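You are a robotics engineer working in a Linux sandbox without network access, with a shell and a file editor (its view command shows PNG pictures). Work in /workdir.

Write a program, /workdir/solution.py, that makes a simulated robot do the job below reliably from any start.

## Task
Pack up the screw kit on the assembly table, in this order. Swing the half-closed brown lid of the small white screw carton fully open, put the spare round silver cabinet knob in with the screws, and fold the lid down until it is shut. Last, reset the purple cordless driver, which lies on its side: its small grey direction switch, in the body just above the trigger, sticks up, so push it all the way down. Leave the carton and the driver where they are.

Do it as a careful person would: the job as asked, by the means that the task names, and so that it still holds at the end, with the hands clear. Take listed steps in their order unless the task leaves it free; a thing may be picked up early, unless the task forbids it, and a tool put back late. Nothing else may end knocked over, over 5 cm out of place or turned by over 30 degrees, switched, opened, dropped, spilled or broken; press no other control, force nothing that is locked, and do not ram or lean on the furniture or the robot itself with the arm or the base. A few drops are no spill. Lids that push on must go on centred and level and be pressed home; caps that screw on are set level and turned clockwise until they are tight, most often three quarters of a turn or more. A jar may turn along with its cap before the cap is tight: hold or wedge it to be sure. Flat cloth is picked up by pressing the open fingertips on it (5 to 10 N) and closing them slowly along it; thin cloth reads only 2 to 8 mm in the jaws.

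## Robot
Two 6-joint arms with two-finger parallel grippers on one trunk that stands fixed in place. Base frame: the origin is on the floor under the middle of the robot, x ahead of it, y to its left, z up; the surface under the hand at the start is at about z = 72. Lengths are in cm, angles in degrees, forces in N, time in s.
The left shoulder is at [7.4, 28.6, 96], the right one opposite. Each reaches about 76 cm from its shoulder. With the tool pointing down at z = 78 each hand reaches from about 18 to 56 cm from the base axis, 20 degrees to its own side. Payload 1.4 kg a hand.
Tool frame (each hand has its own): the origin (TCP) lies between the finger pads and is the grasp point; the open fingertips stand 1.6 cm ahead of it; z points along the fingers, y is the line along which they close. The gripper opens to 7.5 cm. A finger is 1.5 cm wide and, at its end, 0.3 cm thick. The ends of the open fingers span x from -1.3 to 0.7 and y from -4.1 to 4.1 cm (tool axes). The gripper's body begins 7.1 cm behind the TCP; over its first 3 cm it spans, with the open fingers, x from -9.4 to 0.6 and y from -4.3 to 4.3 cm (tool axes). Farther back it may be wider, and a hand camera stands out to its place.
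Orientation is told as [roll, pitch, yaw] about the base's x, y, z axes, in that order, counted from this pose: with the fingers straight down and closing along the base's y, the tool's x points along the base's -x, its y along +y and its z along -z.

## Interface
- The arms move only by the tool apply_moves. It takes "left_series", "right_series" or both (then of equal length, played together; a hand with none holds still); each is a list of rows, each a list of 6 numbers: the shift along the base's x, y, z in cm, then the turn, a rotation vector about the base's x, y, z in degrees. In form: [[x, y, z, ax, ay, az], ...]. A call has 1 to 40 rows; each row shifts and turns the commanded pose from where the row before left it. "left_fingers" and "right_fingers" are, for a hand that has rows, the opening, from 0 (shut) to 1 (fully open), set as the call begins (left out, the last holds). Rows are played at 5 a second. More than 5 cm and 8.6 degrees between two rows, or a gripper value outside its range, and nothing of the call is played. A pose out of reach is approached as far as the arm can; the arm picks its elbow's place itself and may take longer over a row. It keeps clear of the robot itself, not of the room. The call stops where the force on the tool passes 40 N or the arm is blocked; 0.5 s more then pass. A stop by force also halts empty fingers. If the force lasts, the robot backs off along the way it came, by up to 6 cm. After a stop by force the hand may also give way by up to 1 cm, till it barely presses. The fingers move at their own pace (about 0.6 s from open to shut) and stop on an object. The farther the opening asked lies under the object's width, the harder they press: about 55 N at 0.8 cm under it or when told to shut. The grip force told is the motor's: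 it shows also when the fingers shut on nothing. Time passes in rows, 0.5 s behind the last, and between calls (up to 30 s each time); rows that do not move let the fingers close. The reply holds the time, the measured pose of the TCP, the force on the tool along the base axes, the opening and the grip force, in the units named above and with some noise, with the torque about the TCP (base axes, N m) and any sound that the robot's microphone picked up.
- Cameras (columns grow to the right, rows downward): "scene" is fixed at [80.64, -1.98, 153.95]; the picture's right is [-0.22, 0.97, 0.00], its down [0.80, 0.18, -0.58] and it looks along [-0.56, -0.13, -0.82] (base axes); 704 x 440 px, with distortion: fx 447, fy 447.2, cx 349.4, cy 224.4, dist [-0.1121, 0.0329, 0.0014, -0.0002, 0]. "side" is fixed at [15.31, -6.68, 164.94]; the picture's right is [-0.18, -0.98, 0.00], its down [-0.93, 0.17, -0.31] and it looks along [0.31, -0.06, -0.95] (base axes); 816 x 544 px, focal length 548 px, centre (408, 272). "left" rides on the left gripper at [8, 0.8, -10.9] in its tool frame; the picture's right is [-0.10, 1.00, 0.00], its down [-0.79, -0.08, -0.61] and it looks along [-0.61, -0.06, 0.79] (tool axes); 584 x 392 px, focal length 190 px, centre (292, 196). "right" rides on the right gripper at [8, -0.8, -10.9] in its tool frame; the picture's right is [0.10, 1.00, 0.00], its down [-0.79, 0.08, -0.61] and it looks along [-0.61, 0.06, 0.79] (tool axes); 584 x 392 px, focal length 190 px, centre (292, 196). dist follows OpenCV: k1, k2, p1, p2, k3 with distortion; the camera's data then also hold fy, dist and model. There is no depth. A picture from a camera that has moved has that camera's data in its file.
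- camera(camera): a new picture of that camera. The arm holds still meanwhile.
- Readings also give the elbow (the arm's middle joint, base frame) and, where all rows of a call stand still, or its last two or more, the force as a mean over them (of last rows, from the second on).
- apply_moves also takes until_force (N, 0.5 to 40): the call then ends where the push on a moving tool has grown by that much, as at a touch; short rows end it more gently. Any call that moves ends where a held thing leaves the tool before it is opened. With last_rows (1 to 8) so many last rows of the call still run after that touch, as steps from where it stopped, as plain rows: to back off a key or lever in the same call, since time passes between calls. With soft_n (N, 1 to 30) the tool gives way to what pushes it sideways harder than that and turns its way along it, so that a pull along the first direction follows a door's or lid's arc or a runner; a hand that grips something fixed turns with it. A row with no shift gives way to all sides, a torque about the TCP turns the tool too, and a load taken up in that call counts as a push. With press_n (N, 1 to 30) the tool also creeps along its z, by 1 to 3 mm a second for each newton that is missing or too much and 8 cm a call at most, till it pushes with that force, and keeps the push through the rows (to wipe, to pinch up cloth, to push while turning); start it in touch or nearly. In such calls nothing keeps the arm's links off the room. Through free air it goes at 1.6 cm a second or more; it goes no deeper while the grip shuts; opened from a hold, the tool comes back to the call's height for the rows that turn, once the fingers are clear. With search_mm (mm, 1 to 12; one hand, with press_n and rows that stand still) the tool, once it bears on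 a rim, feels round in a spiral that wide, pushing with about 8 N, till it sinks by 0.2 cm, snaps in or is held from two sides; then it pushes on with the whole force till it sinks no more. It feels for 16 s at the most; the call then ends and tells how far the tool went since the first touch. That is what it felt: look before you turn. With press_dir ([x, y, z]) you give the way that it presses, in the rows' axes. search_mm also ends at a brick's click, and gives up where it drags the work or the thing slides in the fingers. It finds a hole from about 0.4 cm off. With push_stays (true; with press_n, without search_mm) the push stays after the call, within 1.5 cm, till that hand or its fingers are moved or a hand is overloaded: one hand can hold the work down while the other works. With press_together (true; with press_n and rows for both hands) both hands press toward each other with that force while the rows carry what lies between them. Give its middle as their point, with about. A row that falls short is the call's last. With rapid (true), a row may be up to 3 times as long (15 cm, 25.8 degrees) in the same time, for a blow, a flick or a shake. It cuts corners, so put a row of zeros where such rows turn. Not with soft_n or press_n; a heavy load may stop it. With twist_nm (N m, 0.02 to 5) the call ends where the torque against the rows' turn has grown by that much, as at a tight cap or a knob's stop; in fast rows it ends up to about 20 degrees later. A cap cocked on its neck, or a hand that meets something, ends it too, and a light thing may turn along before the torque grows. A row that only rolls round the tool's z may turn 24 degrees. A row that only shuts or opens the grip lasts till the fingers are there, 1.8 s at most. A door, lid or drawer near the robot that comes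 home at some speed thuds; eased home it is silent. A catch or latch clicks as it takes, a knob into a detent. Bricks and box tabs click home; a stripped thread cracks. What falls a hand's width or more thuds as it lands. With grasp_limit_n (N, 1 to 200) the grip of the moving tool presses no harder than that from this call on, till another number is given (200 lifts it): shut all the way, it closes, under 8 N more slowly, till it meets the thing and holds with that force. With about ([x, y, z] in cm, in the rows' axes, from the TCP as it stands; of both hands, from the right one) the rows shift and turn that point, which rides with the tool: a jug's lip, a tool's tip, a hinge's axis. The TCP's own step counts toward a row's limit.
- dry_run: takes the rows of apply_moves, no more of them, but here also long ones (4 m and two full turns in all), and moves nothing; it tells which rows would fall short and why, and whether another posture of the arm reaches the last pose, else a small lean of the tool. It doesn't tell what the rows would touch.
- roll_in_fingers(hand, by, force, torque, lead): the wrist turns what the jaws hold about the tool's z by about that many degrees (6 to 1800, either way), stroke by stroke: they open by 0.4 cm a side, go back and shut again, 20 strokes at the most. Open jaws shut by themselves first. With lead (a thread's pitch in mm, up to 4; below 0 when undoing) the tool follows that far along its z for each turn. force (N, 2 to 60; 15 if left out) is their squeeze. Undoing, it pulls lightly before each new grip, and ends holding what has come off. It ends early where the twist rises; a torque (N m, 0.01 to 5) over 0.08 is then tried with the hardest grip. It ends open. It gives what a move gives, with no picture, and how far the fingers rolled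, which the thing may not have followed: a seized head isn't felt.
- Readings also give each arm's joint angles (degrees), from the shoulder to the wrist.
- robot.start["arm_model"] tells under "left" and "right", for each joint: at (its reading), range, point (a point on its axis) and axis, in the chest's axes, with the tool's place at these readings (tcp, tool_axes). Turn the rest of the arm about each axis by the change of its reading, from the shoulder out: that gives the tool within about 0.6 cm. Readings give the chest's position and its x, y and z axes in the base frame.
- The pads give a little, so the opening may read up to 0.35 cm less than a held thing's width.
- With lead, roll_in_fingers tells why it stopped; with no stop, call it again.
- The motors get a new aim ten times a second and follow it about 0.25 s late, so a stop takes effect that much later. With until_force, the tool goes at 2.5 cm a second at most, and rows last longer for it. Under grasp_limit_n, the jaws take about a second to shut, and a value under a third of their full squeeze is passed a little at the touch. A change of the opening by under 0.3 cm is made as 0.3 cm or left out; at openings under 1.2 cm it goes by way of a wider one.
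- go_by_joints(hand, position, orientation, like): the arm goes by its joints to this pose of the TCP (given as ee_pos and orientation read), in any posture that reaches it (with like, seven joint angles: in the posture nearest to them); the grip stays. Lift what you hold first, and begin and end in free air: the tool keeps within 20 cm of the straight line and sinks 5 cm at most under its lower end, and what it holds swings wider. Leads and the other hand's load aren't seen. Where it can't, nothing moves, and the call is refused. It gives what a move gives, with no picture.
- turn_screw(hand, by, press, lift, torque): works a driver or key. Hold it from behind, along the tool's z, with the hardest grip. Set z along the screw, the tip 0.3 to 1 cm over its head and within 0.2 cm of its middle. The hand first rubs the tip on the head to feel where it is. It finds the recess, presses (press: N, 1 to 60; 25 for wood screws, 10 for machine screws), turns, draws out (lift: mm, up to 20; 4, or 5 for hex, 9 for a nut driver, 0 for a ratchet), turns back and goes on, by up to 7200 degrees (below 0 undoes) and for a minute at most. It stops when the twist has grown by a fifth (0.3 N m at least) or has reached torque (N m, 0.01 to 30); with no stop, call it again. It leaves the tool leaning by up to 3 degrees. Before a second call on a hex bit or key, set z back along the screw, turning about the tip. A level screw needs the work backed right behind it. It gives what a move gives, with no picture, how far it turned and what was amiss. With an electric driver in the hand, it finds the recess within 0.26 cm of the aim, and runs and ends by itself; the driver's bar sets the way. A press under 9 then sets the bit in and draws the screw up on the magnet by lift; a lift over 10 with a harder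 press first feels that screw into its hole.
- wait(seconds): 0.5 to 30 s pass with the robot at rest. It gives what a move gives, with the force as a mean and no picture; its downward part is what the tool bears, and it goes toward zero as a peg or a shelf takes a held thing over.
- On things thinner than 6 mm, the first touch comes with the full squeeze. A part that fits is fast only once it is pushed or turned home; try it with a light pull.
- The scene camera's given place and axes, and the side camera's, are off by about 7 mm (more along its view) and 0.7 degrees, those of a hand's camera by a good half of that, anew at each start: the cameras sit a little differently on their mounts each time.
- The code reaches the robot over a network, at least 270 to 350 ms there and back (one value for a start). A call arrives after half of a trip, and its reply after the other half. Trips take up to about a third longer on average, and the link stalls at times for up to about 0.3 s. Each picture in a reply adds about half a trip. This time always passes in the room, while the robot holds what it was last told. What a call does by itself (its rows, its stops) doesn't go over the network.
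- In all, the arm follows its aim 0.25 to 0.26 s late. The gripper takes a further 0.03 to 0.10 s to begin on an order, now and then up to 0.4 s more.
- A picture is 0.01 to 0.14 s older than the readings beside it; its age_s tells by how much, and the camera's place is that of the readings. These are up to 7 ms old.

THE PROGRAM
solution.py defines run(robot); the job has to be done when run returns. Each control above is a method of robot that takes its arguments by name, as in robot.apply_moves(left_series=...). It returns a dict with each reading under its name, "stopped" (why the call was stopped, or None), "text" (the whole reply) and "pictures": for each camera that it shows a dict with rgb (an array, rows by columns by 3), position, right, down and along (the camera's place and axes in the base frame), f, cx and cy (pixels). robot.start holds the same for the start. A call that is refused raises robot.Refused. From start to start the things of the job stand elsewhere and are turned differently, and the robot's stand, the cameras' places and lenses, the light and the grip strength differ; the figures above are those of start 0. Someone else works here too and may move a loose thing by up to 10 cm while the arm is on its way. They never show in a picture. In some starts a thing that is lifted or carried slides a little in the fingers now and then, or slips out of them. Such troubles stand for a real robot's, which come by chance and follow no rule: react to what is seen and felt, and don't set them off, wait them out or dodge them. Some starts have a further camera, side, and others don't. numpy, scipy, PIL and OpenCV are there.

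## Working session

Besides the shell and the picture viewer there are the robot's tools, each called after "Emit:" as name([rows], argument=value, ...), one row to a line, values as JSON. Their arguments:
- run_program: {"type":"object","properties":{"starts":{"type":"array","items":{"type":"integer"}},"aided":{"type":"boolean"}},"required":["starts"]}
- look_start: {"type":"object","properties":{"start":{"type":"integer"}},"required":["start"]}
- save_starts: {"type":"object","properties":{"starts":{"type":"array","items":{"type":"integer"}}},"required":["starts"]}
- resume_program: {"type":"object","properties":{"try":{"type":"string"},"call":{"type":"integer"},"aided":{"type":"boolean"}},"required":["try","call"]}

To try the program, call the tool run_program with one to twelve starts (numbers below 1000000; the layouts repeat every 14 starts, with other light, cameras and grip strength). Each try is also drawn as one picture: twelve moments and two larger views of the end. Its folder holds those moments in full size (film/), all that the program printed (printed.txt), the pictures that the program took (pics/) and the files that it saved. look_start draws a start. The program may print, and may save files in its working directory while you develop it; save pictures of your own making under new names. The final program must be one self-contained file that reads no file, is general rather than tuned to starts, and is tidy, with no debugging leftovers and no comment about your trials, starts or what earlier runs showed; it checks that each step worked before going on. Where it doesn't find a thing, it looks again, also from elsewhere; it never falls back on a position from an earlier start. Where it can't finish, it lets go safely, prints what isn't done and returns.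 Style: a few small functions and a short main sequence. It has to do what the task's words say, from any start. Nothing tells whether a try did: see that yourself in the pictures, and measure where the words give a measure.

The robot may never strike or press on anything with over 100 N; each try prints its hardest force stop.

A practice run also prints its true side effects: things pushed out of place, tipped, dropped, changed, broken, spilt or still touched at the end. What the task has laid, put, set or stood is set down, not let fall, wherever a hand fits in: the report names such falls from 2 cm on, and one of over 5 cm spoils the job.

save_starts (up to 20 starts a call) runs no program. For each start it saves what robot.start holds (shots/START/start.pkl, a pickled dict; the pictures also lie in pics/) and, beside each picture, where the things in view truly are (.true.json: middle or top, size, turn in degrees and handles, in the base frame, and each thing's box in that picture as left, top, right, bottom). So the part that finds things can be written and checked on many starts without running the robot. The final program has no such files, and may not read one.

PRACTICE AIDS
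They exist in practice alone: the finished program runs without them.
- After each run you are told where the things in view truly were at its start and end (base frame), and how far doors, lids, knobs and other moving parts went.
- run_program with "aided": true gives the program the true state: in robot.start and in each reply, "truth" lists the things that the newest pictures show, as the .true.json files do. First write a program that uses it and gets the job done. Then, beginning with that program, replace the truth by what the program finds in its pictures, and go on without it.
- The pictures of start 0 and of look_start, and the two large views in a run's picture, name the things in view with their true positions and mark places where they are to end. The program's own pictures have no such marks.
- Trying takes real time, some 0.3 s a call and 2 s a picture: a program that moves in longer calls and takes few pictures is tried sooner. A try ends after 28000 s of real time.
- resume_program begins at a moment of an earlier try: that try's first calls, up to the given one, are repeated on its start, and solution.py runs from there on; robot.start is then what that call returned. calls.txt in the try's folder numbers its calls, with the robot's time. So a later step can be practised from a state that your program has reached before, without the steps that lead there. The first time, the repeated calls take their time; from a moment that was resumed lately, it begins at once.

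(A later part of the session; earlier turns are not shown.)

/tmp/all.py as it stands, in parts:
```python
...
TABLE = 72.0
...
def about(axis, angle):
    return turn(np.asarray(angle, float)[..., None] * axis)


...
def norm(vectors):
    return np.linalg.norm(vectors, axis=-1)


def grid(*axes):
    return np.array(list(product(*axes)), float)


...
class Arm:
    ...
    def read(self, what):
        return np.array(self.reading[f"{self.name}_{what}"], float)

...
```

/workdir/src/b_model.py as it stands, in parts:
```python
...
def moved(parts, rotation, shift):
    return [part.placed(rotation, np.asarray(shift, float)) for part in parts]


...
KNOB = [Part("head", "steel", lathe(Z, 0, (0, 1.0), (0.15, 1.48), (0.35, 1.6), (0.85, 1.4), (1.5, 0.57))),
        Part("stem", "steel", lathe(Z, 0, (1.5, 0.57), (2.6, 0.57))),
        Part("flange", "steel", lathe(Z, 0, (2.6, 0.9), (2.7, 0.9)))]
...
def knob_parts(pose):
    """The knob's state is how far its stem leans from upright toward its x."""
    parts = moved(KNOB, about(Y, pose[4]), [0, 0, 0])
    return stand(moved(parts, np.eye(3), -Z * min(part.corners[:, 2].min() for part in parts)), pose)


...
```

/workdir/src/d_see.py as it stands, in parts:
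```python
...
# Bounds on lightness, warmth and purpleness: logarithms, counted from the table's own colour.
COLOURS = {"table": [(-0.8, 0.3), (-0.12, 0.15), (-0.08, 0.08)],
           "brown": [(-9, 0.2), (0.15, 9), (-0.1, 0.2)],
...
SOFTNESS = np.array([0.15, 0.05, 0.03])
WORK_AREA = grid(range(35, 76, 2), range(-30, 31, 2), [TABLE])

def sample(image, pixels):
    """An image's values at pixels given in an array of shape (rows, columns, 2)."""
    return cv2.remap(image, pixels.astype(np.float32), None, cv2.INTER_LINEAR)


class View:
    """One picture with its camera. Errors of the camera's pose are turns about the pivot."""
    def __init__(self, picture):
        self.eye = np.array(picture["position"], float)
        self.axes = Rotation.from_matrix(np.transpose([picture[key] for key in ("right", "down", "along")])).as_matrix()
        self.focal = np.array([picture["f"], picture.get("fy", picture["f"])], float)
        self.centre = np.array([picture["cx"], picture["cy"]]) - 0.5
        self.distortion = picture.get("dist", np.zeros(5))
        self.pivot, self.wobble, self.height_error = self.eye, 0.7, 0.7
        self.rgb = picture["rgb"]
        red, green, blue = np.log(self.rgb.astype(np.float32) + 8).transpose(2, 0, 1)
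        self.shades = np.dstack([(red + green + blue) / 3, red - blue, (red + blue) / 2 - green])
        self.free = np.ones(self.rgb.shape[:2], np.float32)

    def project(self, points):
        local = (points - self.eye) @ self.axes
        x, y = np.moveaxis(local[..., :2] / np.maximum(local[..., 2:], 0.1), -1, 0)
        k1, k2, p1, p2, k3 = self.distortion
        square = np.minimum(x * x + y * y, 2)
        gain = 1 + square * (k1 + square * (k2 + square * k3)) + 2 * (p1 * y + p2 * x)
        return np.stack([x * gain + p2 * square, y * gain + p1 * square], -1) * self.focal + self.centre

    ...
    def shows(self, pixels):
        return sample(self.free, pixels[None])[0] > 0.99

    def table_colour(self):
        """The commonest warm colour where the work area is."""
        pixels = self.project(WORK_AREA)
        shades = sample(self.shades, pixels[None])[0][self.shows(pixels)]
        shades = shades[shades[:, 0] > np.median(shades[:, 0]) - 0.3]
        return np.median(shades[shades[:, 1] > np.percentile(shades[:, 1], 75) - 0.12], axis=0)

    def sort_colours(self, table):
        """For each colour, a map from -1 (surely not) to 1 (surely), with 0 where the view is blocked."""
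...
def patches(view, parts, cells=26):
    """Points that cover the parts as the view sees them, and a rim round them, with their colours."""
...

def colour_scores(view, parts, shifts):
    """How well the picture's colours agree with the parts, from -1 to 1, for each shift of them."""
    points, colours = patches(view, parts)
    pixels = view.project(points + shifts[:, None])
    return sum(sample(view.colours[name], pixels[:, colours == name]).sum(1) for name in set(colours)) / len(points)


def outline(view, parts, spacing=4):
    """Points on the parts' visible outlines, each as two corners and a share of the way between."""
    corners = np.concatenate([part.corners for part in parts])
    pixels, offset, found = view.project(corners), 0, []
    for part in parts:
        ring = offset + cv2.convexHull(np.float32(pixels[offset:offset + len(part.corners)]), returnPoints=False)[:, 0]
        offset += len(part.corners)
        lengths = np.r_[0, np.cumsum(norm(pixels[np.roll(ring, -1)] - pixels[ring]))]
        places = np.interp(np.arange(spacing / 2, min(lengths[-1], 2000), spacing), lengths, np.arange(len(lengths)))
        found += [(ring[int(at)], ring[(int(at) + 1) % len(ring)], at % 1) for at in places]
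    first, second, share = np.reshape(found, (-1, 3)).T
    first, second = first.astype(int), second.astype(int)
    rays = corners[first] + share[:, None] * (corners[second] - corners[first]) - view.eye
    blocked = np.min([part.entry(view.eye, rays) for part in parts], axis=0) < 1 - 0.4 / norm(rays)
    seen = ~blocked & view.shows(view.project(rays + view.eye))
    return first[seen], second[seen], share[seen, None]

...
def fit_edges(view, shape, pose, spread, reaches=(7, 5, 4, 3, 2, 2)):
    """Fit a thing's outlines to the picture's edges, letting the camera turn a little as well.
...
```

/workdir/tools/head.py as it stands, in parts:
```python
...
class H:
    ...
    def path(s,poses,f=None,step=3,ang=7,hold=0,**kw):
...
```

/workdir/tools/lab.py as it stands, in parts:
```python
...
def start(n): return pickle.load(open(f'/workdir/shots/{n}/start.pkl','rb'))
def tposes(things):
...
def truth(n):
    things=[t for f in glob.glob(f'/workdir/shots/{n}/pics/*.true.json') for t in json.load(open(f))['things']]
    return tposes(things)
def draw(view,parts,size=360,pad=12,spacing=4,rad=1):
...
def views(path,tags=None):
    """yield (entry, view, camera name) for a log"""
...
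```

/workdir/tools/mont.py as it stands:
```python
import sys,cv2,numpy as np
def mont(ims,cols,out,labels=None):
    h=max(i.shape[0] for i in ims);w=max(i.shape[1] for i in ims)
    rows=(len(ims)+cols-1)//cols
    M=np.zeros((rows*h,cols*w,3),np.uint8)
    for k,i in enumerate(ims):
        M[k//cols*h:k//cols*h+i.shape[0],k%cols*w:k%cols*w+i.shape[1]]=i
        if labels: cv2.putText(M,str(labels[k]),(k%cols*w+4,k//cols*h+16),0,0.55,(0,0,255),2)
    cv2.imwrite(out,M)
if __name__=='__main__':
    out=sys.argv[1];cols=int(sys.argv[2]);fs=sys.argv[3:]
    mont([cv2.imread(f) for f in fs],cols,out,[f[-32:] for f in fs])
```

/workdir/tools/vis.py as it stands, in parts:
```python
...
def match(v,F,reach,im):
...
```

```bash
cd /workdir; python3 - <<'E'
s=open('src/d_see.py').read()
a=s.index("COLOURS = ");b=s.index("WORK_AREA")
s=s[:a]+'''COLOURS = {"table": [(-1.3, 0.35), (-0.1, 0.1), (-0.06, 0.07)],
           "brown": [(-1.2, 0.2), (0.1, 0.4), (-0.07, 0.07)],
           "white": [(-1.2, 9), (-9, -0.1), (-0.04, 0.13)],
           "steel": [(-1.4, 9), (-9, -0.08), (-0.04, 0.13)],
           "purple": [(-9, 9), (-0.7, -0.05), (0.15, 0.6)],
           "dark": [(-9, -0.5), (-9, 9), (-9, 9)]}
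SOFTNESS = np.array([0.2, 0.06, 0.03])
'''+s[b:]
s=s.replace('''def colour_scores(view, parts, shifts):
    """How well the picture's colours agree with the parts, from -1 to 1, for each shift of them."""
    points, colours = patches(view, parts)
    pixels = view.project(points + shifts[:, None])
    return sum(sample(view.colours[name], pixels[:, colours == name]).sum(1) for name in set(colours)) / len(points)
''','''def colour_scores(view, parts, shifts):
    """How well the picture's colours agree with the parts, from -1 to 1, for each shift of them."""
    points, colours = patches(view, parts)
    pixels = view.project(points + shifts[:, None])
    return sum(sample(view.colours[name], pixels[:, colours == name]).sum(1) for name in set(colours)) / len(points)


def best_match(view, shape, poses, reach, count=7):
    """The best by colour of some poses, each shifted about on the table, as (score, pose)."""
    shifts = grid(*[np.linspace(-reach, reach, count)] * 2, [0])
    scores = np.array([colour_scores(view, shape(pose), shifts) for pose in poses])
    which, shift = np.unravel_index(scores.argmax(), scores.shape)
    return scores.max(), poses[which] + np.r_[shifts[shift], 0, 0]


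def blobs(view, colour, height, size, count):
    """The clearest spots of one colour and about one size at some height."""
    places = grid(np.arange(20, 90, 0.5), np.arange(-50, 50, 0.5), [height]).reshape(140, 200, 3)
    plan = np.maximum(sample(view.colours[colour], view.project(places)), 0)
    response = ndimage.gaussian_filter(plan, size / 2) - 0.8 * ndimage.gaussian_filter(plan, size * 1.2)
    peaks = (response == ndimage.maximum_filter(response, int(2 * size))) & (response > 0.1)
    return places[peaks][np.argsort(-response[peaks])[:count]]
''')
s=s.replace("self.pivot, self.wobble, self.height_error = self.eye, 0.7, 0.7","self.pivot, self.wobble = self.eye, 0.7")
open('src/d_see.py','w').write(s)
s=open('src/b_model.py').read()
s=s.replace('''    parts = moved(KNOB, about(Y, pose[4]), [0, 0, 0])
''','''    parts = moved(moved(KNOB, np.eye(3), -Z), about(Y, pose[4]), 0 * Z)
''')
open('src/b_model.py','w').write(s)
E
cat > src/f_things.py <<'E'
class Thing:
    """A thing on the table: its shape, the part that gives it away, and its pose as last seen."""

    def __init__(self, name, shape, mark, size, stances, states):
        self.name, self.shape, self.mark, self.size = name, shape, mark, size
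        self.stances, self.states, self.pose = stances, states, None

    @property
    def parts(self):
        return [] if self.pose is None else self.shape(self.pose)

    def guesses(self, view):
        """Poses that put the thing's mark on a spot of its colour, the likeliest first."""
        poses = [np.array([0, 0, TABLE, *stance], float) for stance in self.stances]
        marks = [next(part for part in self.shape(pose) if part.name == self.mark) for pose in poses]
        middles = [part.corners.mean(0) for part in marks]
        found = []
        for spot in blobs(view, marks[0].colour, middles[0][2], self.size, 5):
            on_ray = [spot + (view.eye - spot) * (middle - spot)[2] / (view.eye - spot)[2] for middle in middles]
            placed = [pose + np.r_[point - middle, 0, 0] for pose, point, middle in zip(poses, on_ray, middles)]
            found.append(best_match(view, self.shape, placed, 0.35 * self.size))
        return [pose for _, pose in sorted(found, key=lambda match: -match[0])[:2]]

    def fit(self, view, pose, reach):
        """Refine a pose by colour and then by edges."""
        yaw, state = np.eye(5)[3:]
        pose = best_match(view, self.shape, [pose], reach, 15)[1]
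        for fine in (1, 0.4):
            pose = best_match(view, self.shape, [pose * (1 - state) + value * state for value in self.states] or [pose], 0.1 * self.size * fine, 3)[1]
            pose = best_match(view, self.shape, [pose + angle * fine * yaw for angle in (0, -5, 5, -10, 10)], 0.15 * self.size * fine)[1]
        small = self.size < 4
        pose, view, support = fit_edges(view, self.shape, pose, [2, 2, 0.7, 5, 0.001 if len(self.states) < 5 else 5], (3, 2, 2) if small else (7, 5, 4, 3, 2, 2))
        points, _ = patches(view, self.shape(pose))
        shown = view.shows(view.project(points)).mean()
        score = colour_scores(view, self.shape(pose), np.zeros((1, 3)))[0]
        return pose, view, score, shown, support


def things():
    return (Thing("carton", carton_parts, "lid", 9, grid(range(0, 360, 15), [40]), range(0, 171, 5)),
            Thing("knob", knob_parts, "head", 3, np.r_[[(0, 0)], grid(range(0, 360, 45), [107])], []),
            Thing("driver", driver_parts, "motor", 7, grid(range(0, 360, 15), [0.8]), []))


E
cat > /tmp/ev.py <<'E'
import sys;sys.path.insert(0,'/workdir/tools')
from lab import *
from collections import defaultdict
R=defaultdict(list)
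def do(label,v,T):
    for th in things():
        if th.name not in T:continue
        t=time.time();res=[th.fit(v,g,.3*th.size) for g in th.guesses(v)]
        res.sort(key=lambda r:-r[2]-r[4]*r[3]);got=False
        for k,(p,v2,sc,sh,sup) in enumerate(res):
            d=p-T[th.name];d[3]=(d[3]+180)%360-180
            good=norm(d[:2])<4 and (th.name=='knob' or abs(d[3])<10)
            R[th.name,good].append((sc,sh,sup,label,k,d));got|=good and k==0
        if not got:print('miss',label,th.name,[(round(r[2],2),round(r[3],2),round(r[4],2)) for r in res])
for n in range(20):
    T=truth(n);T.setdefault('driver',np.array([{1:67.2}.get(n%14,62.2),{7:-21,13:-21}.get(n%14,-16),72,-18,.8]))
    for cam in ('scene','side'):
        v=View(start(n)['pictures'][cam]);v.sort_colours(v.table_colour());do(f'{n}{cam}',v,T)
for k in sorted(R):
    r=sorted(R[k],key=lambda r:(r[0]+r[2]*r[1])*(1 if k[1] else -1))
    print(k,len(r),'median',np.median([x[:3] for x in r],0))
    for x in r[:5]:print('    ',np.array(x[:3]),*x[3:])
E
time python3 /tmp/ev.py
```

```text
miss 8scene carton [(np.float32(0.22), np.float64(1.0), np.float64(0.28))]
miss 19side driver [(np.float32(0.14), np.float64(1.0), np.float64(0.23)), (np.float32(-0.07), np.float64(1.0), np.float64(0.43))]
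('carton', np.False_) 3 median [0.3 1.  0.1]
     [0.22 1.   0.28] 8scene 0 [-18.23  54.4   -0.07 143.24 -23.52]
     [0.4 1.  0.1] 5scene 1 [-22.56  51.67   0.18  95.8   -4.99]
     [0.3  1.   0.06] 13scene 1 [ -9.76  53.38   0.05 130.53  -1.75]
('carton', np.True_) 39 median [0.82 1.   0.93]
     [0.53 1.   0.88] 14scene 0 [ 0.61  0.45 -0.42 -0.76  1.77]
     [0.73 1.   0.76] 7scene 0 [ 1.19  0.22 -0.3   0.98  0.34]
     [0.57 1.   0.94] 13scene 0 [-0.83  1.44 -0.13 -0.24  0.01]
     [0.57 1.   0.96] 16scene 0 [-1.01  0.08  0.37  0.12  1.19]
     [0.73 1.   0.84] 11side 0 [-0.93 -0.58 -1.3   0.32  0.91]
('driver', np.False_) 28 median [0.12 1.   0.25]
     [0.18 1.   0.32] 10side 1 [  -2.57   -8.15   -0.22 -173.24   -0.  ]
     [0.21 1.   0.27] 9side 1 [  -2.27   -9.29   -0.47 -171.34   -0.  ]
     [0.09 1.   0.38] 0side 1 [  -3.12   -8.4     0.23 -175.75    0.  ]
     [0.15 1.   0.3 ] 2side 1 [  -2.61   -8.21    0.01 -171.23    0.  ]
     [0.1  1.   0.33] 11side 1 [  -1.76   -7.3    -0.19 -160.9     0.  ]
('driver', np.True_) 52 median [0.81 1.   0.89]
     [0.29 1.   0.75] 8side 0 [ 0.21 -0.12  0.03  0.06 -0.  ]
     [0.6  0.66 0.86] 4scene 0 [-0.33 -0.26  0.4  -0.12  0.  ]
     [0.56 1.   0.7 ] 6side 0 [ 0.25  0.71 -0.4   0.48  0.  ]
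     [0.54 1.   0.85] 0side 0 [-0.2  -0.57 -0.1  -0.16 -0.  ]
     [0.7  0.8  0.88] 3side 0 [-0.53 -0.53 -0.21 -0.03 -0.  ]
('knob', np.False_) 40 median [0.48 1.   0.46]
     [0.48 1.   0.74] 15scene 1 [ -23.89    3.35    0.01 -176.33  107.  ]
     [0.55 1.   0.65] 19scene 1 [ -20.33  -15.23    0.04 -172.2   107.  ]
     [0.6  1.   0.54] 13side 1 [-24.36  11.24   0.    89.33 107.  ]
     [0.52 1.   0.59] 0scene 1 [ -12.23  -11.25    0.02 -137.99  107.  ]
     [0.36 1.   0.73] 17side 1 [-14.18 -34.76  -0.   -44.61 107.  ]
('knob', True) 40 median [0.71 1.   0.88]
     [0.53 1.   0.75] 11scene 0 [  1.29  -1.52  -0.    78.15 107.  ]
     [0.7  1.   0.62] 8scene 0 [ -0.    -0.11  -0.06 148.99 107.  ]
     [0.78 1.   0.6 ] 9scene 0 [  1.24   0.12   0.   171.81 107.  ]
     [0.58 1.   0.83] 10side 0 [-0.25  0.62 -0.04 -9.98 -0.  ]
     [0.57 1.   0.88] 16side 0 [ 0.44  0.06 -0.01  3.23 -0.  ]
real	0m35.440s
user	0m35.057s
sys	0m0.464s
```

```bash
cd /workdir; cat > /tmp/ev2.py <<'E'
import sys;sys.path.insert(0,'/workdir/tools')
from lab import *
ims=[]
for n,cam,k in ((8,'scene',0),(19,'side',2),(8,'side',2),(14,'scene',0),(11,'scene',1),(9,'scene',1)):
    T=truth(n);T.setdefault('driver',np.array([62.2,-16,72,-18,.8]));th=things()[k]
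    v=View(start(n)['pictures'][cam]);ims.append(draw(v,th.shape(np.nan_to_num(T[th.name])),240,pad=20,rad=.5))
mont(ims,6,'view/a.png')
exec(open('/tmp/ev.py').read().split('for n in range(20)')[0])
for f in ('007_start3','007_start8'):
    for i,(e,v,nm) in enumerate(views(f'runs/{f}/log.pkl')):
        T=tposes(e['truth']);T={k:p for k,p in T.items() if k==e['tag'] or e['tag']=='survey'}
        if nm in('left','right'):do(f"{f[-1]}.{i}{e['tag']}",v,T)
for k in sorted(R):
    r=sorted(R[k],key=lambda r:(r[0]+r[2]*r[1])*(1 if k[1] else -1))
    print(k,len(r),'median',np.median([x[:3] for x in r],0))
    for x in r[:4]:print('    ',np.array(x[:3]),*x[3:])
E
python3 /tmp/ev2.py
```

```text
miss 3.3survey knob [(np.float32(0.66), np.float64(1.0), np.float64(1.0)), (np.float32(0.47), np.float64(0.87), np.float64(0.33))]
miss 3.13knob knob [(np.float32(0.48), np.float64(0.76), np.float64(0.21)), (np.float32(0.47), np.float64(0.88), np.float64(0.14))]
miss 8.2survey knob [(np.float32(0.65), np.float64(1.0), np.float64(1.0)), (np.float32(0.49), np.float64(1.0), np.float64(0.58))]
miss 8.3survey knob [(np.float32(0.48), np.float64(1.0), np.float64(0.46)), (np.float32(0.5), np.float64(0.69), 0.0)]
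miss 8.12knob knob [(np.float32(0.53), np.float64(0.85), np.float64(0.12)), (np.float32(0.31), np.float64(0.55), np.float64(0.57))]
('carton', np.True_) 13 median [0.79 1.   0.88]
     [0.65 1.   0.76] 8.2survey 0 [ -2.62   0.68  -1.25   1.79 -11.89]
     [0.67 1.   0.88] 3.3survey 0 [ 0.18  0.13 -0.88 -1.3  -0.67]
     [0.75 0.99 0.84] 3.18carton 0 [ 0.09 -1.23 -0.36 -1.33  0.32]
     [0.76 0.97 0.86] 3.16carton 0 [-0.19 -1.16 -0.42 -1.32  2.35]
('driver', np.False_) 13 median [0.12 0.48 0.24]
     [0.19 0.89 0.25] 8.6driver 1 [  -1.21   -7.97   -0.71 -176.27    0.  ]
     [0.22 0.61 0.24] 8.8driver 1 [  -1.72   -8.68   -0.39 -164.77   -0.  ]
     [0.17 0.67 0.28] 3.8driver 1 [  -3.84   -8.98   -0.1  -176.04   -0.  ]
     [0.2  0.6  0.26] 8.7driver 1 [  -2.53   -7.39    0.13 -174.56    0.  ]
('driver', np.True_) 15 median [0.55 0.69 0.86]
     [0.4  0.48 0.75] 3.9driver 0 [ 0.16 -1.14 -0.41 -0.77 -0.  ]
     [0.41 0.52 0.74] 3.7driver 0 [-0.12 -0.66 -0.37 -0.16  0.  ]
     [0.52 0.58 0.77] 8.8driver 0 [-0.15 -0.23 -0.24 -3.03 -0.  ]
     [0.52 0.62 0.88] 8.7driver 0 [ 0.06 -0.41 -0.07 -1.86 -0.  ]
('knob', np.False_) 14 median [0.48 1.   0.34]
     [0.66 1.   1.  ] 3.3survey 0 [-4.91 -3.39 -0.02 -4.9   0.  ]
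     [0.65 1.   1.  ] 8.2survey 0 [-4.09 -1.24 -0.02 11.92  0.  ]
     [0.49 1.   0.58] 8.2survey 1 [-30.75  -2.99   0.05 -89.08 107.  ]
     [0.48 1.   0.46] 8.3survey 0 [-4.42  7.   -0.02  7.94 -0.  ]
('knob', True) 10 median [0.75 1.   0.71]
     [0.5  0.69 0.  ] 8.3survey 1 [ -1.1   -0.27   0.    35.   107.  ]
     [0.31 0.55 0.57] 8.12knob 1 [ -0.37   1.02  -0.17  37.68 107.  ]
     [0.8  1.   0.41] 8.13knob 1 [-0.6   0.79 -0.73  9.52  0.  ]
     [0.83 1.   0.47] 8.13knob 0 [-0.58  0.83 -0.9  -9.    0.  ]
```

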